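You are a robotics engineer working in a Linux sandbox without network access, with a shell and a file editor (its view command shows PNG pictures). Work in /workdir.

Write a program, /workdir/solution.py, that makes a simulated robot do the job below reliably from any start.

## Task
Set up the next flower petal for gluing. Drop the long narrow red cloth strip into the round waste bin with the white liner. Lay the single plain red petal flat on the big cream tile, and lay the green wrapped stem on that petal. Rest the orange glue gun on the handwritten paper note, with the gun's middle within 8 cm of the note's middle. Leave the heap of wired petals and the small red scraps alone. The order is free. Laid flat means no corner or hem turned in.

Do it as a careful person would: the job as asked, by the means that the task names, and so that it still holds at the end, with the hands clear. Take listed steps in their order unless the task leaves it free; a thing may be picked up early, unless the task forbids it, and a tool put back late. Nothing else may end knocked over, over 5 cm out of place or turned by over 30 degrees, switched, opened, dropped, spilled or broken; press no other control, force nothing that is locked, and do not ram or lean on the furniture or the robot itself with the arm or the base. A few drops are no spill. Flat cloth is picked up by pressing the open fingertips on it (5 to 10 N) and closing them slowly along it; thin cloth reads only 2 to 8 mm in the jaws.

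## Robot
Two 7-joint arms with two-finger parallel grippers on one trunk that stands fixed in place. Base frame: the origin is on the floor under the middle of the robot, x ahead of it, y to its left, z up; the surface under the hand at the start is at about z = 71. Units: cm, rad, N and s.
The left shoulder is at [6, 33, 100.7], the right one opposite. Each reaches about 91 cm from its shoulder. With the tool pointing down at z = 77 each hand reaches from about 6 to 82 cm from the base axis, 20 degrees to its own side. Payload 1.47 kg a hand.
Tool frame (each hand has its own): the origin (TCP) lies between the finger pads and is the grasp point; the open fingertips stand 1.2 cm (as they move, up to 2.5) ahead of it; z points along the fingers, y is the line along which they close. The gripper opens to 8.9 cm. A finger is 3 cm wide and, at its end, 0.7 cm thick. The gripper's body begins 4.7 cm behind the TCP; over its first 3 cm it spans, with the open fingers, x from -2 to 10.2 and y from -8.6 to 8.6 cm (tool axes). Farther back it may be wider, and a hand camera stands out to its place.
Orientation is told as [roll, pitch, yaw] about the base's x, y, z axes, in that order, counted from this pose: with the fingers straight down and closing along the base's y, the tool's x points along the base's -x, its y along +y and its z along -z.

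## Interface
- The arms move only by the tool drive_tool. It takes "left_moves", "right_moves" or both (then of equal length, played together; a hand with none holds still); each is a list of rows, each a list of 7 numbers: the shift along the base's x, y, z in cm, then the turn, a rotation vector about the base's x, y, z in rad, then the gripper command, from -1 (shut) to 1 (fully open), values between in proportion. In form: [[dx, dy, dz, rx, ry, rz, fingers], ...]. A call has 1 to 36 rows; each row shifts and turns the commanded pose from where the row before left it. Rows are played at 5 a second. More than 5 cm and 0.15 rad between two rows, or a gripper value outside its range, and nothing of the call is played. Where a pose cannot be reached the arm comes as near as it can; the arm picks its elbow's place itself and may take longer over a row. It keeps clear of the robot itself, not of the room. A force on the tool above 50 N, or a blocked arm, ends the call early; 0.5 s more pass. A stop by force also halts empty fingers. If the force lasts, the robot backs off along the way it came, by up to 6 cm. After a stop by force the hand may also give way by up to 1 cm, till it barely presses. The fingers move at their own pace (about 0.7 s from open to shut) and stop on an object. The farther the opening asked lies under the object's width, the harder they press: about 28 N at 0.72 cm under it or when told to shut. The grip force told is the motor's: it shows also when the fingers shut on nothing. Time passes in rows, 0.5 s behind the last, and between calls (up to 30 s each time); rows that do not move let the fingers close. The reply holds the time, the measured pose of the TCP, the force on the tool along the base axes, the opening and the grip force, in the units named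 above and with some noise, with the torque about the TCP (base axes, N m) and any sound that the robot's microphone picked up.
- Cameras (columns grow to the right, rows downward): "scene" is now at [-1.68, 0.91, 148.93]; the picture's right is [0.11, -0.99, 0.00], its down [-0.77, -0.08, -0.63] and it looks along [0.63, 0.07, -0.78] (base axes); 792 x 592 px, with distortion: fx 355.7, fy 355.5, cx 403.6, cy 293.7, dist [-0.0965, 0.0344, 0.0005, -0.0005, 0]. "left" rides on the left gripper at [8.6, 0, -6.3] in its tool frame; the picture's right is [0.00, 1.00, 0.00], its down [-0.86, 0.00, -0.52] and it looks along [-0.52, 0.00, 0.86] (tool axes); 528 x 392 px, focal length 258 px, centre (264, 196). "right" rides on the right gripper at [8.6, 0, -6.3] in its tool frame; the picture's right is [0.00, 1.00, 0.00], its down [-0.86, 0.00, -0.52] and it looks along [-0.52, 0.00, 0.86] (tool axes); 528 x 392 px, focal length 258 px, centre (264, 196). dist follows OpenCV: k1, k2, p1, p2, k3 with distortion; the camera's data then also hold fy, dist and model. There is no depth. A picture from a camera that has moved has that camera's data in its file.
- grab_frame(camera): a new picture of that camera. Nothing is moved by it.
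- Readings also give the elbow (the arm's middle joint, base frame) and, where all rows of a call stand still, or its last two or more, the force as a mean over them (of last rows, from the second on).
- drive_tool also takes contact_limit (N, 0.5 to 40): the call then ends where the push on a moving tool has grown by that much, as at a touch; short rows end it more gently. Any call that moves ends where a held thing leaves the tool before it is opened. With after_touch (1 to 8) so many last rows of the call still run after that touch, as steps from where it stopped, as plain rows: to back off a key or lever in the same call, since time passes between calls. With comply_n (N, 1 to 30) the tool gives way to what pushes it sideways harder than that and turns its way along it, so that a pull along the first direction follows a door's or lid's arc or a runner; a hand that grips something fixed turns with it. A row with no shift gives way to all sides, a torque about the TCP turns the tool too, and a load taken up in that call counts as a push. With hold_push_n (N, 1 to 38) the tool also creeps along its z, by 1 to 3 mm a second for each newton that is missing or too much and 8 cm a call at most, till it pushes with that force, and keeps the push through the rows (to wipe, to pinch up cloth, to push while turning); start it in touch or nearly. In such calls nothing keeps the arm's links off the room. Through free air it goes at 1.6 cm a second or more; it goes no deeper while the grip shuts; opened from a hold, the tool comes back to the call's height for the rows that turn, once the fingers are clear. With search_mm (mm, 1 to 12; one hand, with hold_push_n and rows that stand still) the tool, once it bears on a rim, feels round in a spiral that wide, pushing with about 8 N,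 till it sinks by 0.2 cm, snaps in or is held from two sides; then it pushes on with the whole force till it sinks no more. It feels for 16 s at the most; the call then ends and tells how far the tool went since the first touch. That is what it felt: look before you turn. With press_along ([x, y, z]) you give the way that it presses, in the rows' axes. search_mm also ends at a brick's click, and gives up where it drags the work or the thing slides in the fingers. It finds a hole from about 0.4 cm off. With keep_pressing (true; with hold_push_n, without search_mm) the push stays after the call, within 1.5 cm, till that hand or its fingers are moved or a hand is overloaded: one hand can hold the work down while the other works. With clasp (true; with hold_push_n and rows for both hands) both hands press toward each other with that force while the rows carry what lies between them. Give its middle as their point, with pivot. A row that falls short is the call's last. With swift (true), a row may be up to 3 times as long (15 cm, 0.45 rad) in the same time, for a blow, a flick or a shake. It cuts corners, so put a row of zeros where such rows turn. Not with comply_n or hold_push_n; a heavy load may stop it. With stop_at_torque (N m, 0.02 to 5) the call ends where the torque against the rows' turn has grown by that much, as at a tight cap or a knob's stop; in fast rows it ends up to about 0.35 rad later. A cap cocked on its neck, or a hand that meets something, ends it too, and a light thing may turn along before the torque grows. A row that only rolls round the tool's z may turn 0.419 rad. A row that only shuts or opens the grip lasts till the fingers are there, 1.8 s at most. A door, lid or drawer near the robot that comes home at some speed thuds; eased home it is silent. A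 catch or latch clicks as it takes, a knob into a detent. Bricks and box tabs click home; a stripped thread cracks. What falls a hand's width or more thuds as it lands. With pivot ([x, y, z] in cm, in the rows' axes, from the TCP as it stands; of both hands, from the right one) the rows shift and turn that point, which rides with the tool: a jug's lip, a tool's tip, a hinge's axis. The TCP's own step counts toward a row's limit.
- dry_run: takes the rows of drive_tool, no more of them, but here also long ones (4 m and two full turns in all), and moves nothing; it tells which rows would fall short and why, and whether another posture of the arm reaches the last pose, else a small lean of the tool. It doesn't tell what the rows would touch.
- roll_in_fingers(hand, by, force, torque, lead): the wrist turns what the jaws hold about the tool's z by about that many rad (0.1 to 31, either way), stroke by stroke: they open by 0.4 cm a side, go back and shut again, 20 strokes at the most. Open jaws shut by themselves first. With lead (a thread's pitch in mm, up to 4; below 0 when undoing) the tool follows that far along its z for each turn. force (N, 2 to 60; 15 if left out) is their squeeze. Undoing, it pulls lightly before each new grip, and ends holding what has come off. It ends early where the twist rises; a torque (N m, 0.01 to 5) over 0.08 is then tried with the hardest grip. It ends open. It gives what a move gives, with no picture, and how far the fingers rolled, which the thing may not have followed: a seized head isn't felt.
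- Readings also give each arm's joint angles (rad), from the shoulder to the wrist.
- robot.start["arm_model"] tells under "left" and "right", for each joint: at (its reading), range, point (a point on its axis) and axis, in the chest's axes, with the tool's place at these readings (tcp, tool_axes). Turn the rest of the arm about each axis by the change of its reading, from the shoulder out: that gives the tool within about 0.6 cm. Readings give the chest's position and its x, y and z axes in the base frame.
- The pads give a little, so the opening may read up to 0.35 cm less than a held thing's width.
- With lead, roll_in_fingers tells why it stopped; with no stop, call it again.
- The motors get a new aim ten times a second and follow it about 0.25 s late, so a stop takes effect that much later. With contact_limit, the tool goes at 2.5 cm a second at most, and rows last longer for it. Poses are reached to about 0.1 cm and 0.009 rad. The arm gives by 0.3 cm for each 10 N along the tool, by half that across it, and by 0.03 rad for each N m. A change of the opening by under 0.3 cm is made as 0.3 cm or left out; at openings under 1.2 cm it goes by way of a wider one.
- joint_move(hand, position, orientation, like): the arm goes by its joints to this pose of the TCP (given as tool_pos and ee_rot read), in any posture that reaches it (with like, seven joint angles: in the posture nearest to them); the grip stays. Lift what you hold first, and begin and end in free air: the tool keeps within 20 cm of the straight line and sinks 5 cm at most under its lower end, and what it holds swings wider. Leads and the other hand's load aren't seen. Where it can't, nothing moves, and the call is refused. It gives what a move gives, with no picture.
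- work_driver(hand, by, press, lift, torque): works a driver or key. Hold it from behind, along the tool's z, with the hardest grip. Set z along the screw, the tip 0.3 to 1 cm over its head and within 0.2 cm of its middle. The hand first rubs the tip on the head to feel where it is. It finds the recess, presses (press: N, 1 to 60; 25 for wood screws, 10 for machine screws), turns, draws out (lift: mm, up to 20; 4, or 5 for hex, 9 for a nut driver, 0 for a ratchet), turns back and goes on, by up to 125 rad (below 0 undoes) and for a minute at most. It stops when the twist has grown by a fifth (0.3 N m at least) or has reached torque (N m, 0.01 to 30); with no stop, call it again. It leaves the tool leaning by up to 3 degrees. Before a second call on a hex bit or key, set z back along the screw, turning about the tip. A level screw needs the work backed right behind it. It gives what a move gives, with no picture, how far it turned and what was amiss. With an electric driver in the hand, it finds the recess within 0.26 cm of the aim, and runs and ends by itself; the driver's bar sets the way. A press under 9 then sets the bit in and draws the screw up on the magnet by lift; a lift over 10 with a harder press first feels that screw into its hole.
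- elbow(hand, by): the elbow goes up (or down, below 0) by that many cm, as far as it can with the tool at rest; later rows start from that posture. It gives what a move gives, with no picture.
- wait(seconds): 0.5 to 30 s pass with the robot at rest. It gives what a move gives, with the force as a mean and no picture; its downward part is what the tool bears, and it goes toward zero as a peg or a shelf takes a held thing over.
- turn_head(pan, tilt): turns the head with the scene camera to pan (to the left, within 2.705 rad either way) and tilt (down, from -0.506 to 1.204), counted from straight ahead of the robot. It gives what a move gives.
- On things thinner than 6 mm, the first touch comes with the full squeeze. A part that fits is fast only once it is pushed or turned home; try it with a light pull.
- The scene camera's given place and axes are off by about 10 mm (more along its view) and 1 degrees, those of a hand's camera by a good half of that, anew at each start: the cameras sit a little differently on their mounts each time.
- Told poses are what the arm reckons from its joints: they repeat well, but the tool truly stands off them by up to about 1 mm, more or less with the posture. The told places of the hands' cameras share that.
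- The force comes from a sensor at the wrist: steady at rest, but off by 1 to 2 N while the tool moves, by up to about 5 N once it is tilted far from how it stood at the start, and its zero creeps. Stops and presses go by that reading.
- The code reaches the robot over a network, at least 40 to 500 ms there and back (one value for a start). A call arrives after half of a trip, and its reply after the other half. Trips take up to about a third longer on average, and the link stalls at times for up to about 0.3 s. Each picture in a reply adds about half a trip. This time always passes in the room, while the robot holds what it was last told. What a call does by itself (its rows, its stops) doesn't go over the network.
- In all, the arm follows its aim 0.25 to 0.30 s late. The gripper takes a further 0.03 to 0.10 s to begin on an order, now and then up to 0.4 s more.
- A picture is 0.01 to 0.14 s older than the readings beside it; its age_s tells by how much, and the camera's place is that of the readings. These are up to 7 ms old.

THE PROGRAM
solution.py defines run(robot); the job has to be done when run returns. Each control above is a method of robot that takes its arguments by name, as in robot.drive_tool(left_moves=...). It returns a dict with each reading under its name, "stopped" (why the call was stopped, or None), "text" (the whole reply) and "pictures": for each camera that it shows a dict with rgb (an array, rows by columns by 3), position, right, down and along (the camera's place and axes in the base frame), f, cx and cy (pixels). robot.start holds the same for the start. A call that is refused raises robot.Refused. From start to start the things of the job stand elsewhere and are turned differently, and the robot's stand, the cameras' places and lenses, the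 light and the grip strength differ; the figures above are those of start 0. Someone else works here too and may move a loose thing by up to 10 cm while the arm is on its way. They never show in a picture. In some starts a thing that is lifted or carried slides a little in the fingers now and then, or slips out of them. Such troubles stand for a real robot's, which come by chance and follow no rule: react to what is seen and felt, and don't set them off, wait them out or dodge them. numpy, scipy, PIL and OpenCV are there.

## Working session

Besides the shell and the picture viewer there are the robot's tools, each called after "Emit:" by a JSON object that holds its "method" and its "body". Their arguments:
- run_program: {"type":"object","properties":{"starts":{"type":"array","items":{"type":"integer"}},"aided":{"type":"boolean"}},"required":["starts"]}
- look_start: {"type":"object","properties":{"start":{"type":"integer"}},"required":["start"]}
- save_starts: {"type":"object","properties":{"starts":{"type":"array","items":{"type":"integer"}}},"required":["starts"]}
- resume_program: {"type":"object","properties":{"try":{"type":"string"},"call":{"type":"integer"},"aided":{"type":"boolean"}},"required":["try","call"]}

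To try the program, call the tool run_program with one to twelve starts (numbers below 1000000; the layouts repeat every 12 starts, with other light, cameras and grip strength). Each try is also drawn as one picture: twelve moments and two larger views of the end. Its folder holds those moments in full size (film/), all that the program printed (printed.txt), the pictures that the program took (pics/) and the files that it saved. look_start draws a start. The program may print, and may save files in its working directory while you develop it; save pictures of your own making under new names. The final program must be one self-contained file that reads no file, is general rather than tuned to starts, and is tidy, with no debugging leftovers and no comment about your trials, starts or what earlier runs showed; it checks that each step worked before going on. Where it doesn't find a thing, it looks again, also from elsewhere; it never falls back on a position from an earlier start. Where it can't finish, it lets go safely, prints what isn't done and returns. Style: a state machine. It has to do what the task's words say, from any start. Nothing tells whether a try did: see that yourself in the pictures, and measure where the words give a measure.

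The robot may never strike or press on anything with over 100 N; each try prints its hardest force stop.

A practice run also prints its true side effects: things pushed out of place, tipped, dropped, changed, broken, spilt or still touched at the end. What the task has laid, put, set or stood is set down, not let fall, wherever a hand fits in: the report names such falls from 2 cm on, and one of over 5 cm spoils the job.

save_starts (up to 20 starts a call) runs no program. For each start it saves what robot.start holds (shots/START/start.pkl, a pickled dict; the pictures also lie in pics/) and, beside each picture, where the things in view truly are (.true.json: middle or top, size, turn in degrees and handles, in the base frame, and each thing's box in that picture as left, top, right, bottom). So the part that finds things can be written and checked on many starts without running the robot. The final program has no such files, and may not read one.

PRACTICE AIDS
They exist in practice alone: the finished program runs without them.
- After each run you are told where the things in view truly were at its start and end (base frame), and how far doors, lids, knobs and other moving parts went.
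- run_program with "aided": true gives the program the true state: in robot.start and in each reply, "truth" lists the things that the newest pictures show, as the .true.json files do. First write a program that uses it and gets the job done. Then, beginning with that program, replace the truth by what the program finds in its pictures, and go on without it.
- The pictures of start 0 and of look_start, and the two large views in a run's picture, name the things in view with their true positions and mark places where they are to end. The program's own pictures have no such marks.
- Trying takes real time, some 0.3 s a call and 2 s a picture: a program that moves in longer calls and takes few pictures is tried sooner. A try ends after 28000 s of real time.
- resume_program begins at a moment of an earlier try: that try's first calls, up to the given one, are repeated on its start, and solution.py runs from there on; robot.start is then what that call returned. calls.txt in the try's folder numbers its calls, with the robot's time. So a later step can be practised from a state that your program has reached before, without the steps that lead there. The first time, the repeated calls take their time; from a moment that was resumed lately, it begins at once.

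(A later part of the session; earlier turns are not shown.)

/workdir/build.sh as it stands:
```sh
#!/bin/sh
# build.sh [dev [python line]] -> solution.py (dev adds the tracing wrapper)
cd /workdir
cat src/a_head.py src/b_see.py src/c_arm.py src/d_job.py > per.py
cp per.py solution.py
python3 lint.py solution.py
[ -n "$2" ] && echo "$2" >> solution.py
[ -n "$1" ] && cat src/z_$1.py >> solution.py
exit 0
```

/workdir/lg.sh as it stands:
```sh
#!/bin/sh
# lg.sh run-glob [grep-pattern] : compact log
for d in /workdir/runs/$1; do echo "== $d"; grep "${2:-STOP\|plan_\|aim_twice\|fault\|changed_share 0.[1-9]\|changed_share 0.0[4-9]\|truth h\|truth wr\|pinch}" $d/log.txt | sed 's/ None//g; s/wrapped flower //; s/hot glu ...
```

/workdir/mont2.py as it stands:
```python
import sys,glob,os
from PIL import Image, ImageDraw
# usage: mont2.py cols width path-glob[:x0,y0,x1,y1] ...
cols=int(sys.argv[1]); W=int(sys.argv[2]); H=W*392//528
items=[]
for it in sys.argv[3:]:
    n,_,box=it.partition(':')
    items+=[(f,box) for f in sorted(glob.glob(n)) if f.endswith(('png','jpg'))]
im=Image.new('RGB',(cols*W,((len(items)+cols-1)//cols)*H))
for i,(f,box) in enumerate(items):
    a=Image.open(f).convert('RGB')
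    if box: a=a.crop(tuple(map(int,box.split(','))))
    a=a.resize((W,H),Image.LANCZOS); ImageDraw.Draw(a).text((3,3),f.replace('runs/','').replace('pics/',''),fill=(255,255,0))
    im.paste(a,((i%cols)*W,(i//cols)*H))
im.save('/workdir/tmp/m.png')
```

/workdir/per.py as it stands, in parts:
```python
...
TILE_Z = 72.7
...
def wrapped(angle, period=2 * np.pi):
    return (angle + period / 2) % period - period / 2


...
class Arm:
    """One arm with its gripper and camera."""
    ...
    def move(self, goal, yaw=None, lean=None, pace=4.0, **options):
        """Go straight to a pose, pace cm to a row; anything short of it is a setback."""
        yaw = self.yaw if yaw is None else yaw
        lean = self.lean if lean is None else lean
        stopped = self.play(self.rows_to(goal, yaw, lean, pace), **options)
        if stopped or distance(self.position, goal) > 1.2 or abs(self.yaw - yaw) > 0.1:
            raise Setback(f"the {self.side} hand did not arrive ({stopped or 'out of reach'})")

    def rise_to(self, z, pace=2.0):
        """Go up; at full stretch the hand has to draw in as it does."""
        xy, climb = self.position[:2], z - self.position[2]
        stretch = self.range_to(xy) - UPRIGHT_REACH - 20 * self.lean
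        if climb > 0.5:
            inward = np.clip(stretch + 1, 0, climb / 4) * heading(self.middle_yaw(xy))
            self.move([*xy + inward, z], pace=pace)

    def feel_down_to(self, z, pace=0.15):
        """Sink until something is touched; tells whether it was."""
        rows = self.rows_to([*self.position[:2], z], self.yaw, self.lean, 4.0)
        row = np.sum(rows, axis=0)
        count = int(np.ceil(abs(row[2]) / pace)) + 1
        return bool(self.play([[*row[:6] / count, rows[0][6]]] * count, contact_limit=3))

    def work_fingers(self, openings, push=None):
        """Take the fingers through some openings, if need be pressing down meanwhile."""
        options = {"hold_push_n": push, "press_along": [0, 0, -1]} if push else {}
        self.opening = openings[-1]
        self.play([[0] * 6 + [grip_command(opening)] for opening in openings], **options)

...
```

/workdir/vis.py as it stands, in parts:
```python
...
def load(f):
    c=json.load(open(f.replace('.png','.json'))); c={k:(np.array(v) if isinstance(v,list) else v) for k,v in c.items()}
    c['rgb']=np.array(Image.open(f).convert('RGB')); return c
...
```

Emit:
{"method": "run_program", "body": {"starts": [19,21,22,23,14], "aided": true}}

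```text
start 19: the program ran to its end; ended at 340 s after 137 calls; force stops 0; side effects: none; picture: runs/021_start19/film.png
truly, at the start (base frame, cm): cloth strip middle [74.1, 8.2, 72.9], its own corners [[82.2, 11.2, 72.9], [65.6, 6.8, 72.8], [66.0, 5.4, 72.7], [82.6, 9.7, 72.8]], 100% lying open; waste bin middle [66.2, -34.2, 61.8], turned -90.0 degrees; plain petal middle [35.9, 25.0, 71.2], its own corners [[29.2, 29.7, 71.0], [26.7, 22.0, 71.0], [40.8, 18.3, 71.0], [43.0, 29.8, 71.0]], 100% lying open; work tile top [78.8, 17.0, 72.7], turned -90.0 degrees; wrapped flower stem middle [35.0, 9.0, 72.0], turned 0.0 degrees; hot glue gun middle [33.5, -5.7, 72.3], turned -63.0 degrees; handwritten note middle [36.0, -35.0, 71.0], its own corners [[27.4, -25.5, 71.0], [29.4, -44.5, 71.0], [44.7, -45.6, 71.0], [42.7, -24.5, 71.0]], 100% lying open; glue gun switch middle [32.6, -1.3, 73.7], turned to 12.0 degrees (shut -12.0, open 12.0); glue gun trigger middle [31.8, -5.1, 72.3], turned to -0.0 degrees (shut 0.0, open 22.0); glue stick in the gun middle [23.3, 4.9, 72.3], slid to 0.0 (shut 0.0, open 9.0); glue gun cord middle [64.1, -2.9, 73.8]; cloth offcut middle [67.2, -14.2, 72.1], its own corners [[66.1, -15.8, 72.0], [68.4, -14.2, 72.1], [68.3, -12.7, 72.0], [66.0, -14.3, 72.0]], 100% lying open; cloth offcut middle [67.5, -12.1, 72.1], its own corners [[66.0, -12.9, 72.0], [68.8, -12.5, 72.1], [68.9, -11.2, 72.0], [66.1, -11.7, 72.0]], 100% lying open; cloth offcut middle [67.9, -20.9, 72.1], its own corners [[66.1, -21.7, 72.0], [69.6, -21.2, 72.0], [69.7, -20.1, 72.0], [66.2, -20.5, 72.0]], 100% lying open; cloth offcut middle [69.3, -15.1, 72.1], its own corners [[68.1, -15.4, 72.1], [70.6, -16.5, 72.2], [70.5, -14.9, 72.2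], [68.0, -13.7, 72.0]], 100% lying open; cloth offcut middle [69.3, -17.4, 72.1], its own corners [[68.6, -18.3, 72.0], [70.9, -17.5, 72.1], [70.0, -16.5, 72.1], [67.8, -17.4, 72.0]], 100% lying open
truly, at the end (base frame, cm): cloth strip middle [65.7, -34.3, 53.7], its own corners [[72.5, -37.3, 53.1], [58.9, -35.9, 56.4], [59.4, -35.0, 57.5], [72.8, -36.5, 54.3]], 70% lying open; waste bin middle [66.2, -34.2, 61.8], turned -90.0 degrees; plain petal middle [73.1, 23.3, 73.0], its own corners [[65.0, 22.1, 72.7], [68.5, 14.8, 72.7], [81.2, 22.0, 73.6], [74.8, 31.7, 73.1]], 100% lying open; work tile top [78.8, 17.0, 72.7], turned -90.0 degrees; wrapped flower stem middle [71.0, 24.0, 73.8], turned 43.0 degrees; hot glue gun middle [41.5, -35.3, 72.3], turned 11.0 degrees; handwritten note middle [36.1, -35.0, 71.0], its own corners [[27.5, -25.5, 71.0], [29.5, -44.5, 71.0], [44.8, -45.6, 71.0], [42.7, -24.5, 71.0]], 100% lying open; glue gun switch middle [37.0, -34.9, 73.7], turned to 12.0 degrees (shut -12.0, open 12.0); glue gun trigger middle [40.4, -36.7, 72.4], turned to -0.0 degrees (shut 0.0, open 22.0); glue stick in the gun middle [28.6, -42.2, 72.4], slid to 0.0 (shut 0.0, open 9.0); stem wire middle [63.9, 40.9, 72.1], turned -7.0 degrees; stem wire middle [64.0, 40.6, 72.1], turned -7.0 degrees; stem wire middle [64.2, 41.2, 72.1], turned -7.0 degrees; stem wire middle [65.0, 39.1, 72.1], turned -5.0 degrees; stem wire middle [65.0, 40.3, 72.1], turned -7.0 degrees; stem wire middle [65.0, 40.0, 72.1], turned -6.0 degrees
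truly, parts that move: glue gun switch turns from -12 (shut) to 12 (open) degrees: 12 at the start, 12 to 12 on the way, 12 at the end; glue gun trigger turns from 0 (shut) to 22 (open) degrees: -0 at the start, -0 to -0 on the way, -0 at the end; glue stick in the gun slides from 0 (shut) to 90 (open) mm: 0 at the start, 0 to 0 on the way, 0 at the end
Setback in check_gun: the gun is not near the note's middle
Done: drop the strip into the bin
Done: lay the petal flat on the tile
Done: lay the stem on the petal
Done: rest the glue gun on the note

start 21: the program ran to its end; ended at 431 s after 178 calls; force stops 0; side effects: none; picture: runs/021_start21/film.png
truly, at the start (base frame, cm): cloth strip middle [69.1, 18.3, 72.9], its own corners [[77.2, 21.2, 72.9], [60.6, 16.8, 72.8], [61.0, 15.4, 72.7], [77.6, 19.7, 72.8]], 100% lying open; waste bin middle [61.2, -24.2, 61.8], turned -90.0 degrees; plain petal middle [30.9, 35.0, 71.2], its own corners [[24.2, 39.7, 71.0], [21.7, 32.0, 71.0], [35.8, 28.3, 71.0], [38.0, 39.8, 71.0]], 100% lying open; work tile top [73.8, 27.0, 72.7], turned -90.0 degrees; wrapped flower stem middle [23.4, 13.8, 72.0], turned 76.0 degrees; hot glue gun middle [44.7, 8.1, 72.4], turned 13.0 degrees; handwritten note middle [31.0, -25.0, 71.0], its own corners [[22.5, -15.5, 71.0], [24.4, -34.5, 71.0], [39.7, -35.6, 71.0], [37.7, -14.5, 71.0]], 100% lying open; glue gun cord middle [55.7, 1.5, 72.7]; cloth offcut middle [62.2, -4.2, 72.1], its own corners [[61.1, -5.8, 72.0], [63.4, -4.2, 72.1], [63.3, -2.7, 72.0], [61.0, -4.3, 72.0]], 100% lying open; cloth offcut middle [62.5, -2.1, 72.1], its own corners [[61.0, -2.9, 72.0], [63.8, -2.5, 72.1], [63.9, -1.2, 72.0], [61.1, -1.7, 72.0]], 100% lying open;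 cloth offcut middle [64.3, -5.1, 72.1], its own corners [[63.1, -5.3, 72.1], [65.6, -6.5, 72.2], [65.5, -4.9, 72.2], [63.0, -3.7, 72.0]], 100% lying open; cloth offcut middle [62.9, -10.9, 72.1], its own corners [[61.1, -11.6, 72.0], [64.6, -11.2, 72.0], [64.7, -10.1, 72.0], [61.2, -10.5, 72.0]], 100% lying open; glue gun trigger middle [43.7, 6.6, 72.4], turned to -0.0 degrees (shut 0.0, open 22.0); cloth offcut middle [64.3, -7.4, 72.1], its own corners [[63.7, -8.3, 72.0], [65.9, -7.5, 72.1], [65.0, -6.5, 72.1], [62.8, -7.3, 72.0]], 100% lying open; cloth offcut middle [65.2, -3.0, 72.1], its own corners [[64.0, -4.3, 72.0], [66.7, -3.0, 72.0], [66.4, -1.7, 72.0], [63.7, -3.0, 72.0]], 100% lying open; cloth offcut middle [65.8, -5.1, 72.2], its own corners [[64.5, -5.7, 72.2], [66.7, -5.7, 72.2], [67.2, -4.5, 72.2], [65.0, -4.5, 72.2]], 100% lying open
truly, at the end (base frame, cm): waste bin middle [61.2, -24.2, 61.8], turned -90.0 degrees; plain petal middle [68.0, 33.4, 73.0], its own corners [[60.6, 36.8, 72.7], [59.6, 28.8, 72.7], [74.1, 27.9, 73.6], [74.1, 39.4, 73.1]], 100% lying open; work tile top [73.8, 27.0, 72.7], turned -90.0 degrees; wrapped flower stem middle [67.7, 32.6, 73.8], turned -170.0 degrees; hot glue gun middle [36.1, -26.5, 72.1], turned 36.0 degrees; handwritten note middle [31.4, -25.6, 71.0], its own corners [[23.9, -15.2, 71.0], [23.9, -34.3, 71.0], [39.0, -37.0, 71.0], [39.2, -15.8, 71.0]], 100% lying open; glue gun switch middle [32.0, -27.9, 74.0], turned to 12.0 degrees (shut -12.0, open 12.0); glue stick in the gun middle [27.5, -38.2, 74.3], slid to 0.0 (shut 0.0, open 9.0); glue gun trigger middle [35.8, -28.2, 72.4], turned to -0.0 degrees (shut 0.0, open 22.0); stem wire middle [60.3, 48.2, 72.1], turned -4.0 degrees; stem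 wire middle [60.0, 49.1, 72.1], turned -5.0 degrees; stem wire middle [60.3, 48.8, 72.1], turned -5.0 degrees; stem wire middle [59.0, 50.6, 72.1], turned -7.0 degrees; stem wire middle [58.9, 50.9, 72.1], turned -7.0 degrees; stem wire middle [61.1, 47.9, 72.1], turned -4.0 degrees; stem wire middle [60.0, 50.0, 72.1], turned -6.0 degrees
truly, parts that move: glue gun trigger turns from 0 (shut) to 22 (open) degrees: -0 at the start, -0 to -0 on the way, -0 at the end; glue gun switch turns from -12 (shut) to 12 (open) degrees: 12 at the start, 12 to 12 on the way, 12 at the end; glue stick in the gun slides from 0 (shut) to 90 (open) mm: -0 at the start, -0 to -0 on the way, 0 at the end
Setback in check_gun: the note is not where it was
Setback in check_gun: the note has been dragged out of place
Setback in check_gun: the gun is not near the note's middle
Done: drop the strip into the bin
Done: lay the petal flat on the tile
Done: lay the stem on the petal
Done: rest the glue gun on the note

start 22: the program ran to its end; ended at 270 s after 108 calls; force stops 0; side effects: none; picture: runs/021_start22/film.png
truly, at the start (base frame, cm): cloth strip middle [69.1, 13.2, 72.9], its own corners [[77.2, 16.2, 72.9], [60.6, 11.8, 72.8], [61.0, 10.4, 72.7], [77.6, 14.7, 72.8]], 100% lying open; waste bin middle [61.2, -29.2, 61.8], turned -90.0 degrees; plain petal middle [30.9, 30.0, 71.2], its own corners [[24.2, 34.7, 71.0], [21.7, 27.0, 71.0], [35.8, 23.3, 71.0], [38.0, 34.8, 71.0]], 100% lying open; work tile top [73.8, 22.0, 72.7], turned -90.0 degrees; wrapped flower stem middle [36.7, 11.4, 72.0], turned -121.0 degrees; hot glue gun middle [31.1, -7.2, 72.3], turned 87.0 degrees; handwritten note middle [31.0, -30.0, 71.0], its own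 corners [[22.4, -20.5, 71.0], [24.4, -39.5, 71.0], [39.7, -40.6, 71.0], [37.7, -19.5, 71.0]], 100% lying open; glue stick in the gun middle [34.8, -21.4, 72.3], slid to 0.0 (shut 0.0, open 9.0); glue gun cord middle [52.7, -4.1, 74.0]; glue gun switch middle [29.7, -11.4, 73.7], turned to 12.0 degrees (shut -12.0, open 12.0); glue gun trigger middle [32.2, -8.6, 72.3], turned to -0.0 degrees (shut 0.0, open 22.0); cloth offcut middle [62.9, -15.9, 72.1], its own corners [[61.1, -16.7, 72.0], [64.6, -16.2, 72.0], [64.7, -15.1, 72.0], [61.2, -15.5, 72.0]], 100% lying open; cloth offcut middle [62.2, -9.2, 72.1], its own corners [[61.1, -10.8, 72.0], [63.4, -9.2, 72.1], [63.3, -7.7, 72.0], [61.0, -9.3, 72.0]], 100% lying open; cloth offcut middle [62.5, -7.1, 72.1], its own corners [[61.0, -7.9, 72.0], [63.8, -7.5, 72.1], [63.9, -6.2, 72.0], [61.1, -6.7, 72.0]], 100% lying open; cloth offcut middle [64.3, -12.4, 72.1], its own corners [[63.6, -13.3, 72.0], [65.9, -12.5, 72.1], [65.0, -11.5, 72.1], [62.8, -12.4, 72.0]], 100% lying open; cloth offcut middle [64.3, -10.1, 72.1], its own corners [[63.1, -10.4, 72.1], [65.6, -11.5, 72.2], [65.5, -9.9, 72.2], [63.0, -8.7, 72.0]], 100% lying open
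truly, at the end (base frame, cm): cloth strip middle [60.4, -32.3, 52.6], its own corners [[67.8, -31.5, 53.3], [54.4, -28.2, 53.5], [54.2, -28.0, 52.0], [67.8, -31.5, 51.8]], 43% lying open; waste bin middle [61.2, -29.2, 61.8], turned -90.0 degrees; plain petal middle [68.2, 29.0, 73.0], its own corners [[61.4, 33.5, 72.7], [59.1, 25.7, 72.7], [73.3, 22.6, 74.2], [75.2, 33.9, 73.0]], 100% lying open; work tile top [73.8, 22.0, 72.7], turned -90.0 degrees; wrapped flower stem middle [68.0, 30.8, 73.8], turned 0.0 degrees; hot glue gun middle [32.2, -28.6, 72.3], turned 103.0 degrees; handwritten note middle [30.9, -29.9, 71.0], its own corners [[22.4, -20.3, 71.0], [24.3, -39.3, 71.0], [39.5, -40.5, 71.0], [37.7, -19.4, 71.0]], 100% lying open; glue stick in the gun middle [39.7, -41.2, 72.4], slid to 0.0 (shut 0.0, open 9.0); glue gun switch middle [32.1, -33.0, 73.7], turned to 12.0 degrees (shut -12.0, open 12.0); glue gun trigger middle [33.7, -29.6, 72.4], turned to -0.0 degrees (shut 0.0, open 22.0); stem wire middle [59.0, 45.6, 72.1], turned -7.0 degrees; stem wire middle [58.9, 45.9, 72.1], turned -7.0 degrees; stem wire middle [60.0, 44.1, 72.1], turned -5.0 degrees; stem wire middle [60.3, 43.2, 72.1], turned -4.0 degrees; stem wire middle [59.2, 46.2, 72.1], turned -7.0 degrees; stem wire middle [60.3, 43.8, 72.1], turned -5.0 degrees
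truly, parts that move: glue stick in the gun slides from 0 (shut) to 90 (open) mm: 0 at the start, 0 to 0 on the way, 0 at the end; glue gun switch turns from -12 (shut) to 12 (open) degrees: 12 at the start, 12 to 12 on the way, 12 at the end; glue gun trigger turns from 0 (shut) to 22 (open) degrees: -0 at the start, -0 to -0 on the way, -0 at the end
Done: drop the strip into the bin
Done: lay the petal flat on the tile
Done: lay the stem on the petal
Done: rest the glue gun on the note

start 23: the program ran to its end; ended at 366 s after 154 calls; force stops 0; side effects: none; picture: runs/021_start23/film.png
truly, at the start (base frame, cm): cloth strip middle [74.1, 18.2, 72.9], its own corners [[82.2, 21.2, 72.9], [65.6, 16.8, 72.8], [66.0, 15.4, 72.7], [82.6, 19.7, 72.8]], 100% lying open; waste bin middle [66.2, -24.2, 61.8], turned -90.0 degrees; plain petal middle [35.9, 35.0, 71.2], its own corners [[29.2, 39.7, 71.0], [26.7, 32.0, 71.0], [40.8, 28.3, 71.0], [43.0, 39.8, 71.0]], 100% lying open; work tile top [78.8, 27.0, 72.7], turned -90.0 degrees; wrapped flower stem middle [35.4, 21.7, 72.0], turned 18.0 degrees; hot glue gun middle [30.5, 9.6, 72.3], turned 92.0 degrees; handwritten note middle [36.0, -25.0, 71.0], its own corners [[27.4, -15.4, 71.0], [29.4, -34.5, 71.0], [44.7, -35.5, 71.0], [42.7, -14.5, 71.0]], 100% lying open; glue stick in the gun middle [35.5, -4.2, 72.3], slid to 0.0 (shut 0.0, open 9.0); glue gun cord middle [58.8, -3.4, 72.7]; glue gun switch middle [29.5, 5.3, 73.7], turned to 12.0 degrees (shut -12.0, open 12.0); glue gun trigger middle [31.8, 8.4, 72.3], turned to -0.0 degrees (shut 0.0, open 22.0); cloth offcut middle [67.2, -4.2, 72.1], its own corners [[66.1, -5.8, 72.0], [68.4, -4.2, 72.1], [68.3, -2.7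, 72.0], [66.0, -4.3, 72.0]], 100% lying open; cloth offcut middle [67.9, -10.9, 72.1], its own corners [[66.1, -11.7, 72.0], [69.6, -11.2, 72.0], [69.7, -10.1, 72.0], [66.2, -10.5, 72.0]], 100% lying open; cloth offcut middle [67.5, -2.1, 72.1], its own corners [[66.0, -2.9, 72.0], [68.8, -2.5, 72.1], [68.9, -1.2, 72.0], [66.1, -1.7, 72.0]], 100% lying open; cloth offcut middle [69.3, -7.4, 72.1], its own corners [[68.6, -8.3, 72.0], [70.9, -7.5, 72.1], [70.0, -6.5, 72.1], [67.8, -7.4, 72.0]], 100% lying open; cloth offcut middle [69.3, -5.1, 72.1], its own corners [[68.1, -5.4, 72.1], [70.6, -6.5, 72.2], [70.5, -4.9, 72.2], [68.0, -3.7, 72.0]], 100% lying open
truly, at the end (base frame, cm): cloth strip middle [67.5, -23.5, 53.2], its own corners [[63.3, -30.4, 52.5], [70.2, -18.0, 57.6], [71.4, -18.9, 57.5], [64.7, -31.0, 52.5]], 98% lying open; waste bin middle [66.2, -24.2, 61.8], turned -90.0 degrees; plain petal middle [74.2, 33.1, 73.0], its own corners [[66.5, 30.6, 72.7], [71.0, 24.0, 72.7], [82.5, 32.9, 73.5], [74.8, 41.6, 73.1]], 100% lying open; work tile top [78.8, 27.0, 72.7], turned -90.0 degrees; wrapped flower stem middle [72.4, 33.8, 73.8], turned 51.0 degrees; hot glue gun middle [38.6, -27.9, 72.3], turned 111.0 degrees; handwritten note middle [36.2, -25.2, 71.0], its own corners [[28.2, -15.2, 71.0], [29.1, -34.3, 71.0], [44.3, -36.3, 71.0], [43.5, -15.1, 71.0]], 100% lying open; glue gun switch middle [39.0, -32.3, 73.7], turned to 12.0 degrees (shut -12.0, open 12.0); glue stick in the gun middle [47.7, -39.4, 72.4], slid to 0.0 (shut 0.0, open 9.0); glue gun trigger middle [40.2, -28.7, 72.4], turned to -0.0 degrees (shut 0.0, open 22.0); stem wire middle [64.0, 50.6, 72.1], turned -7.0 degrees; stem wire middle [65.3, 48.2, 72.1], turned -4.0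 degrees; stem wire middle [63.9, 50.9, 72.1], turned -7.0 degrees; stem wire middle [65.0, 49.1, 72.1], turned -5.0 degrees; stem wire middle [65.3, 48.8, 72.1], turned -5.0 degrees; stem wire middle [64.2, 51.2, 72.1], turned -7.0 degrees
truly, parts that move: glue stick in the gun slides from 0 (shut) to 90 (open) mm: 0 at the start, 0 to 0 on the way, 0 at the end; glue gun switch turns from -12 (shut) to 12 (open) degrees: 12 at the start, 12 to 12 on the way, 12 at the end; glue gun trigger turns from 0 (shut) to 22 (open) degrees: -0 at the start, -0 to -0 on the way, -0 at the end
Setback in check_gun: the note is not where it was
Setback in check_gun: the note has been dragged out of place
Done: drop the strip into the bin
Done: lay the petal flat on the tile
Done: lay the stem on the petal
Done: rest the glue gun on the note

start 14: the program ran to its end; ended at 373 s after 159 calls; force stops 0; side effects: none; picture: runs/021_start14/film.png
truly, at the start (base frame, cm): cloth strip middle [74.1, 18.2, 72.9], its own corners [[82.2, 21.2, 72.9], [65.6, 16.8, 72.8], [66.0, 15.4, 72.7], [82.6, 19.7, 72.8]], 100% lying open; waste bin middle [66.2, -24.2, 61.8], turned -90.0 degrees; plain petal middle [35.9, 35.0, 71.2], its own corners [[29.2, 39.7, 71.0], [26.7, 32.0, 71.0], [40.8, 28.3, 71.0], [43.0, 39.8, 71.0]], 100% lying open; work tile top [78.8, 27.0, 72.7], turned -90.0 degrees; wrapped flower stem middle [35.0, 19.0, 72.0], turned 0.0 degrees; hot glue gun middle [45.5, 4.6, 72.3], turned 71.0 degrees; handwritten note middle [36.0, -25.0, 71.0], its own corners [[27.5, -15.5, 71.0], [29.5, -34.5, 71.0], [44.7, -35.6, 71.0], [42.7, -14.5, 71.0]], 100% lying open; glue gun switch middle [43.0, 0.9, 73.7], turned to 12.0 degrees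 (shut -12.0, open 12.0); glue stick in the gun middle [45.0, -10.1, 72.3], slid to 0.0 (shut 0.0, open 9.0); glue gun trigger middle [46.2, 3.0, 72.3], turned to -0.0 degrees (shut 0.0, open 22.0); glue gun cord middle [61.0, -6.2, 72.8]
truly, at the end (base frame, cm): cloth strip middle [66.4, -23.7, 52.7], its own corners [[71.4, -28.9, 51.8], [59.3, -23.1, 51.8], [59.2, -23.6, 53.2], [71.5, -28.9, 53.3]], 46% lying open; waste bin middle [66.2, -24.2, 61.8], turned -90.0 degrees; plain petal middle [73.2, 32.2, 72.9], its own corners [[65.2, 30.5, 72.7], [69.0, 23.4, 72.7], [81.5, 31.2, 72.9], [74.6, 40.6, 73.2]], 100% lying open; work tile top [78.8, 27.0, 72.7], turned -90.0 degrees; wrapped flower stem middle [73.7, 30.6, 73.8], turned 45.0 degrees; hot glue gun middle [31.7, -24.3, 72.3], turned 123.0 degrees; handwritten note middle [36.4, -25.1, 71.0], its own corners [[27.3, -16.0, 71.0], [30.4, -34.9, 71.0], [45.7, -35.1, 71.0], [42.5, -14.2, 71.0]], 100% lying open; glue stick in the gun middle [43.0, -33.7, 72.4], slid to 0.0 (shut 0.0, open 9.0); glue gun switch middle [33.0, -28.6, 73.7], turned to 12.0 degrees (shut -12.0, open 12.0); glue gun trigger middle [33.4, -24.8, 72.4], turned to -0.0 degrees (shut 0.0, open 22.0); stem wire middle [64.0, 50.6, 72.1], turned -7.0 degrees; stem wire middle [65.3, 48.2, 72.1], turned -4.0 degrees; stem wire middle [63.9, 50.9, 72.1], turned -7.0 degrees; stem wire middle [65.0, 49.1, 72.1], turned -5.0 degrees; stem wire middle [65.3, 48.8, 72.1], turned -5.0 degrees; stem wire middle [64.2, 51.2, 72.1], turned -7.0 degrees
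truly, parts that move: glue gun switch turns from -12 (shut) to 12 (open) degrees: 12 at the start, 12 to 12 on the way, 12 at the end; glue stick in the gun slides from 0 (shut) to 90 (open) mm: 0 at the start, 0 to 0 on the way, 0 at the end; glue gun trigger turns from 0 (shut) to 22 (open) degrees: -0 at the start, -0 to -0 on the way, -0 at the end
Setback in check_gun: the gun is not near the note's middle
Setback in check_gun: the note has been dragged out of place
Done: drop the strip into the bin
Done: lay the petal flat on the tile
Done: lay the stem on the petal
Done: rest the glue gun on the note
```

```bash
cd /workdir; ./lg.sh '021_start*' 'T gun\|T note\|plan_gun\|plan_return\|plan_press\|STOP\|petal_fault\|plan_stem\|==' | cut -c1-150; python3 mont2.py 3 420 $(for s in 19 21 22 23 14; do ls runs/021_start$s/pics/*right.png | tail -1; done) $(for s in 19 21 22 23; do ls runs/021_start$s/pics/*left.png | tail -1; done)
```

```text
== /workdir/runs/021_start14
56 petal_fault missing[0.0,0.0,0.0] red217 true open 1.0 top 73.5
63 petal_fault missing[0.0,0.0,0.0] red216 true open 1.0 top 73.5
65 plan_stem_grip along0.0 endNone
81 petal_fault missing[0.0,0.0,0.0] red180 true open 1.0 top 73.3
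91 plan_gun stray[0.0,0.0] 0 [35.7,-23.1] off[0.0,2.0] swing22 tip[41.5,-46.1]
122 plan_gun stray[7.8,-8.4] 20 [40.3,-32.2] off[-3.2,1.3] swing8 tip[49.3,-54.1]
145 plan_return stray[8.1,-8.4] 22 [35.7,-25.1] off[-8.1,8.4] swing-5 tip[43.0,-47.7]
145 plan_press [-1.6,5.9] 115 w8.0
== /workdir/runs/021_start19
56 petal_fault missing[0.0,0.0,0.0] red217 true open 1.0 top 73.5
61 petal_fault missing[0.0,0.0,0.0] red217 true open 1.0 top 73.5
63 plan_stem_grip along-6.0 end[45.37056229  9.13068813]
81 petal_fault missing[0.0,0.0,0.0] red179 true open 1.0 top 73.9
91 plan_gun stray[0.0,0.0] 0 [40.5,-33.1] off[4.6,1.9] swing22 tip[20.0,-21.3]
117 plan_gun stray[0.3,-0.0] 0 [41.3,-35.1] off[5.0,0.0] swing17 tip[19.6,-44.7]
== /workdir/runs/021_start21
56 petal_fault missing[0.0,0.0,0.0] red217 true open 1.0 top 74.0
61 petal_fault missing[0.1,0.0,0.0] red216 true open 1.0 top 74.0
63 plan_stem_grip along0.0 endNone
79 petal_fault missing[0.0,0.0,0.0] red184 true open 1.0 top 73.9
89 plan_gun stray[0.0,0.0] 0 [35.6,-22.9] off[4.6,1.9] swing25 tip[19.9,-40.6]
116 plan_gun stray[7.4,-17.8] -20 [40.9,-40.2] off[2.5,2.5] swing13 tip[29.8,-61.1]
138 plan_return stray[7.4,-17.6] -22 [32.0,-24.8] off[-6.4,17.6] swing39 tip[36.0,-48.2]
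138 plan_press [-0.8,0.2] 149 w8.0
160 plan_gun stray[0.7,-0.2] -5 [36.4,-26.9] off[4.6,-1.9] swing21 tip[20.4,-44.4]
== /workdir/runs/021_start22
56 petal_fault missing[0.3,0.0,0.0] red204 true open 1.0 top 73.9
61 petal_fault missing[0.6,0.1,0.0] red204 true open 1.0 top 73.9
63 plan_stem_grip along0.0 endNone
79 petal_fault missing[0.0,0.0,0.0] red173 true open 1.0 top 74.5
89 plan_gun stray[0.0,0.0] 0 [32.1,-28.6] off[1.4,1.4] swing15 tip[41.9,-50.2]
== /workdir/runs/021_start23
56 petal_fault missing[0.1,0.0,0.0] red209 true open 1.0 top 73.5
61 petal_fault missing[0.0,0.0,0.0] red211 true open 1.0 top 73.5
63 plan_stem_grip along0.0 endNone
79 petal_fault missing[0.0,0.0,0.0] red174 true open 1.0 top 74.0
89 plan_gun stray[0.0,0.0] 0 [34.5,-23.5] off[-1.4,1.4] swing25 tip[49.1,-42.1]
116 plan_gun stray[9.7,-9.6] -26 [44.2,-33.1] off[-1.4,1.4] swing-25 tip[49.1,-56.2]
139 plan_return stray[9.9,-9.5] -26 [35.9,-24.9] off[-9.9,9.5] swing1 tip[41.0,-48.0]
139 plan_press [2.0,4.6] 80 w8.0
```

View /workdir/tmp/m.png

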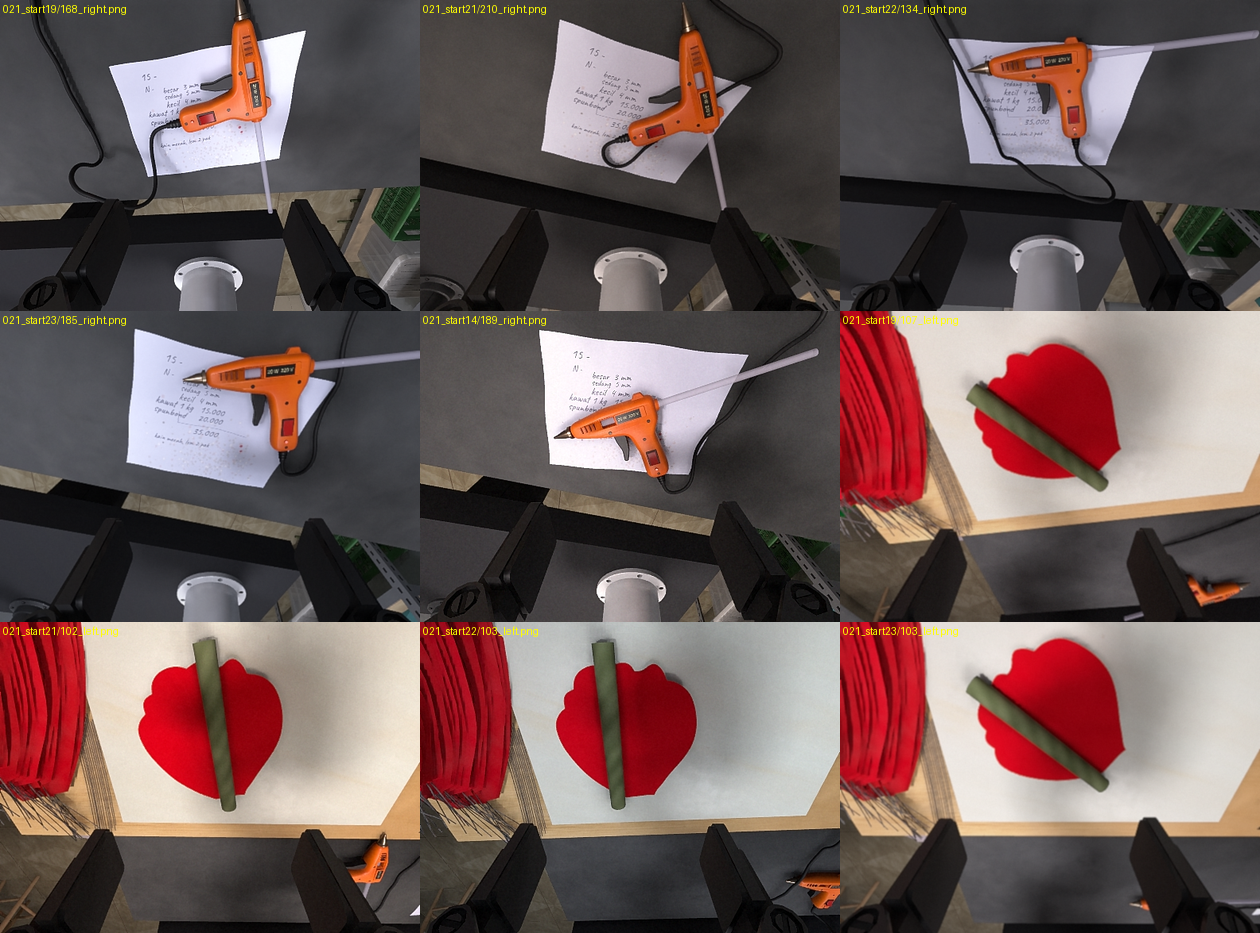

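```bash
cd /workdir; python3 - <<'E'
import json,glob
f=sorted(glob.glob('shots/*/pics/*scene.true.json'))[0]; d=json.load(open(f))
d=d if isinstance(d,list) else d.get('things',d)
for t in d:
    if t['name'] in('plain petal','handwritten note','hot glue gun','wrapped flower stem'): print(t)
E
grep -h petal_fault runs/01[89]*/log.txt runs/02*/log.txt | awk '{print $NF}' | tr '\n' ' '; ls runs/021_start22/pics/*left.png | xargs -n1 basename | tr '\n' ' '
```

```text
{'name': 'plain petal', 'centre': [30.9, 35.0, 71.2], 'corners': [[38.6, 38.5, 71.1], [30.7, 43.4, 71.0], [21.7, 32.0, 71.0], [33.1, 27.1, 71.2]], 'top_z': 71.5, 'own_corners': [[24.2, 39.7, 71.0], [21.7, 32.0, 71.0], [35.8, 28.3, 71.0], [38.0, 39.8, 71.0]], 'lies_open': 1.0, 'box': [243, 352, 311, 423]}
{'name': 'wrapped flower stem', 'centre': [35.2, 15.1, 72.0], 'size': [19.5, 2.1, 2.1], 'yaw': 149.0, 'tilt': 1, 'foot_top_z': [71.0, 73.1], 'box': [327, 343, 389, 408]}
{'name': 'hot glue gun', 'centre': [36.1, -5.3, 72.3], 'size': [12.4, 12.4, 2.6], 'yaw': -66.0, 'tilt': 0, 'foot_top_z': [71.0, 73.6], 'box': [417, 361, 477, 410]}
{'name': 'handwritten note', 'centre': [31.0, -25.0, 71.0], 'corners': [[39.7, -35.6, 71.0], [37.7, -14.5, 71.0], [22.5, -15.5, 71.0], [24.4, -34.5, 71.0]], 'top_z': 71.0, 'own_corners': [[22.5, -15.5, 71.0], [24.4, -34.5, 71.0], [39.7, -35.6, 71.0], [37.7, -14.5, 71.0]], 'lies_open': 1.0, 'box': [482, 378, 576, 445]}
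73.8 73.8 73.5 73.6 73.6 73.3 73.4 73.4 73.3 73.6 73.6 73.6 73.7 73.9 73.9 73.7 73.6 73.6 73.2 73.8 73.8 73.5 80.3 73.8 73.4 73.5 73.5 73.3 73.5 73.5 73.9 74.0 74.0 73.9 73.9 73.9 74.5 73.5 73.5 74.0 000_left.png 041_left.png 043_left.png 047_left.png 051_left.png 075_left.png 080_left.png 083_left.png 087_left.png 096_left.png 103_left.png 
```

```bash
cd /workdir; python3 mont2.py 2 600 runs/021_start22/pics/075_left.png:130,20,400,220 runs/021_start22/pics/096_left.png runs/021_start21/pics/075_left.png:130,20,400,220 runs/021_start22/pics/047_left.png:130,20,400,220; sed -n 42,57p runs/021_start22/calls.txt | tr '\n' ';'; grep -n "pinch\|feel_down\|plan_petal" runs/021_start22/log.txt | sed -n 3,9p
```

```text
42 106.6 s drive_tool;43 108.9 s drive_tool;44 112.5 s drive_tool;45 115.1 s drive_tool;46 117.9 s drive_tool;47 119.7 s drive_tool;48 123.0 s drive_tool;49 124.4 s drive_tool;50 126.0 s drive_tool;51 131.0 s drive_tool;52 132.8 s drive_tool;53 136.3 s drive_tool;54 138.6 s drive_tool;55 139.8 s drive_tool;56 140.2 s grab_frame;57 143.8 s joint_move;18:[ 30  74.4] plan_petal [67.9, 28.4] turn-4 margin14.0
22:[ 35  86.0] plan_petal_grip [3.5, -0.0]
24:[ 40  96.6] feel_down_to True left p[34.2, 30.1, 73.6] yaw3.12 lean0.01 gap2.96 gf0.0 F[-0.4, 0.4, 0.6]
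26:[ 42 106.6] pinch None left p[34.3, 30.1, 73.6] yaw3.12 lean0.01 gap0.33 gf4.5 F[-2.0, 0.9, 9.3]
34:[ 46 117.9] feel_down_to True left p[71.4, 28.1, 75.4] yaw3.06 lean0.01 gap0.16 gf27.6 F[-0.4, 0.6, 1.6]
36:[ 51 131.0] feel_down_to True left p[68.0, 28.4, 75.3] yaw3.06 lean0.00 gap1.23 gf0.0 F[-0.3, 0.7, 0.9]
45:[ 68 167.2] feel_down_to False left p[36.7, 11.3, 73.8] yaw1.02 lean0.00 gap4.08 gf0.1 F[-0.2, 0.3, 0.2]
```

View /workdir/tmp/m.png

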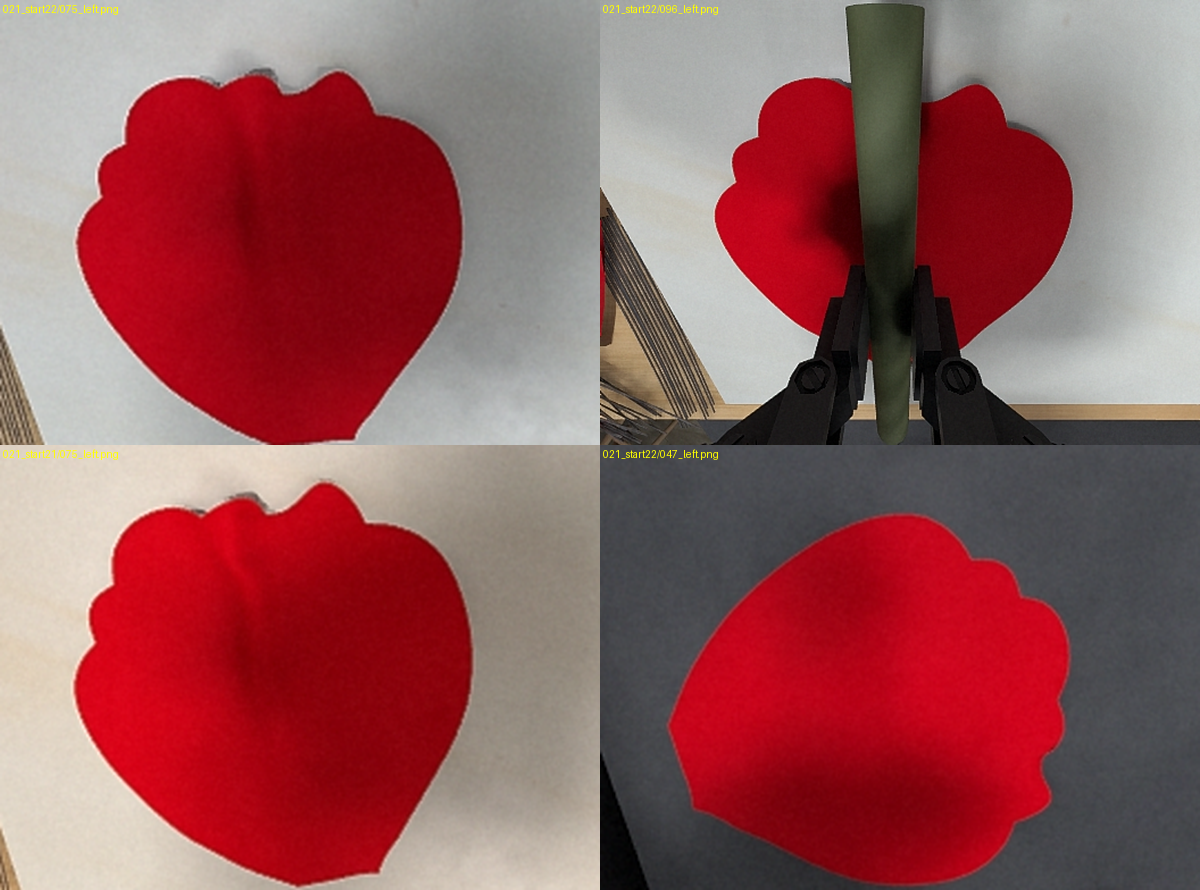

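```bash
cd /workdir; cat > src/z_x4.py <<'E'


def run(robot):
    a = Arm(robot, "left"); a.yaw = 3.14 + wrapped(a.yaw - 3.14); a.opening = a.gap
    def top(tag):
        a.rise_to(84, pace=2.5)
        t = [t for t in robot.grab_frame(camera="left")["truth"] if t["name"] == "plain petal"][0]
        print(tag, t["top_z"], t["centre"], [c[2] for c in t["own_corners"]])
    top("laid")
    for x, w0, w1, push in _PLAN:
        a.opening = w0
        a.move([67.9 + x, 28.4 - 0.07 * x, TILE_Z + 5.0], pace=2.5)
        a.feel_down_to(TILE_Z + 1.0)
        a.work_fingers([w0] * 5, push=push)
        a.work_fingers(np.arange(w0 + 0.4, w1, 0.4), push=push)
        top((x, w0, w1, push))
E
./build.sh x4 '_PLAN=[(4.5,2.5,7.5,6),(0,1.3,6.5,6),(5,1.3,7.5,6),(2,1.3,8.8,9)]' >/dev/null
```

```text
(no output)
```

Emit:
{"method": "resume_program", "body": {"try": "021_start22", "call": 49, "aided": true}}

```text
start 22: the program ran to its end; ended at 183 s after 26 calls; force stops 0; side effects: none; picture: runs/022_start22/film.png
truly, at the start (base frame, cm): cloth strip middle [69.1, 13.2, 72.9], its own corners [[77.2, 16.2, 72.9], [60.6, 11.8, 72.8], [61.0, 10.4, 72.7], [77.6, 14.7, 72.8]], 100% lying open; waste bin middle [61.2, -29.2, 61.8], turned -90.0 degrees; plain petal middle [30.9, 30.0, 71.2], its own corners [[24.2, 34.7, 71.0], [21.7, 27.0, 71.0], [35.8, 23.3, 71.0], [38.0, 34.8, 71.0]], 100% lying open; work tile top [73.8, 22.0, 72.7], turned -90.0 degrees; wrapped flower stem middle [36.7, 11.4, 72.0], turned -121.0 degrees; hot glue gun middle [31.1, -7.2, 72.3], turned 87.0 degrees; handwritten note middle [31.0, -30.0, 71.0], its own corners [[22.4, -20.5, 71.0], [24.4, -39.5, 71.0], [39.7, -40.6, 71.0], [37.7, -19.5, 71.0]], 100%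 lying open; glue stick in the gun middle [34.8, -21.4, 72.3], slid to 0.0 (shut 0.0, open 9.0); glue gun cord middle [52.7, -4.1, 74.0]; glue gun switch middle [29.7, -11.4, 73.7], turned to 12.0 degrees (shut -12.0, open 12.0); glue gun trigger middle [32.2, -8.6, 72.3], turned to -0.0 degrees (shut 0.0, open 22.0); cloth offcut middle [62.9, -15.9, 72.1], its own corners [[61.1, -16.7, 72.0], [64.6, -16.2, 72.0], [64.7, -15.1, 72.0], [61.2, -15.5, 72.0]], 100% lying open; cloth offcut middle [62.2, -9.2, 72.1], its own corners [[61.1, -10.8, 72.0], [63.4, -9.2, 72.1], [63.3, -7.7, 72.0], [61.0, -9.3, 72.0]], 100% lying open; cloth offcut middle [62.5, -7.1, 72.1], its own corners [[61.0, -7.9, 72.0], [63.8, -7.5, 72.1], [63.9, -6.2, 72.0], [61.1, -6.7, 72.0]], 100% lying open; cloth offcut middle [64.3, -12.4, 72.1], its own corners [[63.6, -13.3, 72.0], [65.9, -12.5, 72.1], [65.0, -11.5, 72.1], [62.8, -12.4, 72.0]], 100% lying open; cloth offcut middle [64.3, -10.1, 72.1], its own corners [[63.1, -10.4, 72.1], [65.6, -11.5, 72.2], [65.5, -9.9, 72.2], [63.0, -8.7, 72.0]], 100% lying open
truly, at the end (base frame, cm): cloth strip middle [60.4, -32.3, 52.6], its own corners [[67.8, -31.5, 53.3], [54.4, -28.2, 53.5], [54.2, -28.0, 52.0], [67.8, -31.5, 51.8]], 43% lying open; waste bin middle [61.2, -29.2, 61.8], turned -90.0 degrees; plain petal middle [68.2, 28.4, 72.9], its own corners [[61.5, 32.9, 72.7], [59.1, 25.2, 72.7], [73.4, 21.9, 73.1], [75.2, 33.4, 73.1]], 100% lying open; work tile top [73.8, 22.0, 72.7], turned -90.0 degrees; wrapped flower stem middle [36.7, 11.4, 72.0], turned -121.0 degrees; hot glue gun middle [31.1, -7.2, 72.3], turned 87.0 degrees; handwritten note middle [31.0, -30.0, 71.0], its own corners [[22.4, -20.5, 71.0], [24.4, -39.5, 71.0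], [39.7, -40.6, 71.0], [37.7, -19.5, 71.0]], 100% lying open; ceramic work tile middle [73.8, 22.0, 72.3], turned -90.0 degrees; stem wire middle [61.1, 42.9, 72.1], turned -4.0 degrees; stem wire middle [61.1, 43.5, 72.1], turned -4.0 degrees; stem wire middle [60.3, 43.2, 72.1], turned -4.0 degrees; stem wire middle [60.3, 43.8, 72.1], turned -5.0 degrees; stem wire middle [60.6, 44.4, 72.1], turned -6.0 degrees; stem wire middle [60.0, 44.1, 72.1], turned -5.0 degrees; stem wire middle [60.6, 44.7, 72.1], turned -6.0 degrees; stem wire middle [60.0, 45.0, 72.1], turned -6.0 degrees
truly, parts that move: glue stick in the gun slides from 0 (shut) to 90 (open) mm: 0 at the start, 0 to 0 on the way, 0 at the end; glue gun switch turns from -12 (shut) to 12 (open) degrees: 12 at the start, 12 to 12 on the way, 12 at the end; glue gun trigger turns from 0 (shut) to 22 (open) degrees: -0 at the start, -0 to -0 on the way, -0 at the end
laid 74.0 [68.2, 28.6, 73.0] [72.7, 72.7, 72.9, 72.8]
(4.5, 2.5, 7.5, 6) 73.4 [67.9, 26.8, 73.0] [72.8, 72.7, 73.1, 73.1]
(0, 1.3, 6.5, 6) 73.3 [68.0, 28.0, 72.9] [72.7, 72.7, 73.1, 73.0]
(5, 1.3, 7.5, 6) 73.5 [68.0, 28.4, 73.0] [72.7, 72.7, 73.2, 73.1]
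(2, 1.3, 8.8, 9) 73.4 [68.2, 28.4, 72.9] [72.7, 72.7, 73.1, 73.1]
```

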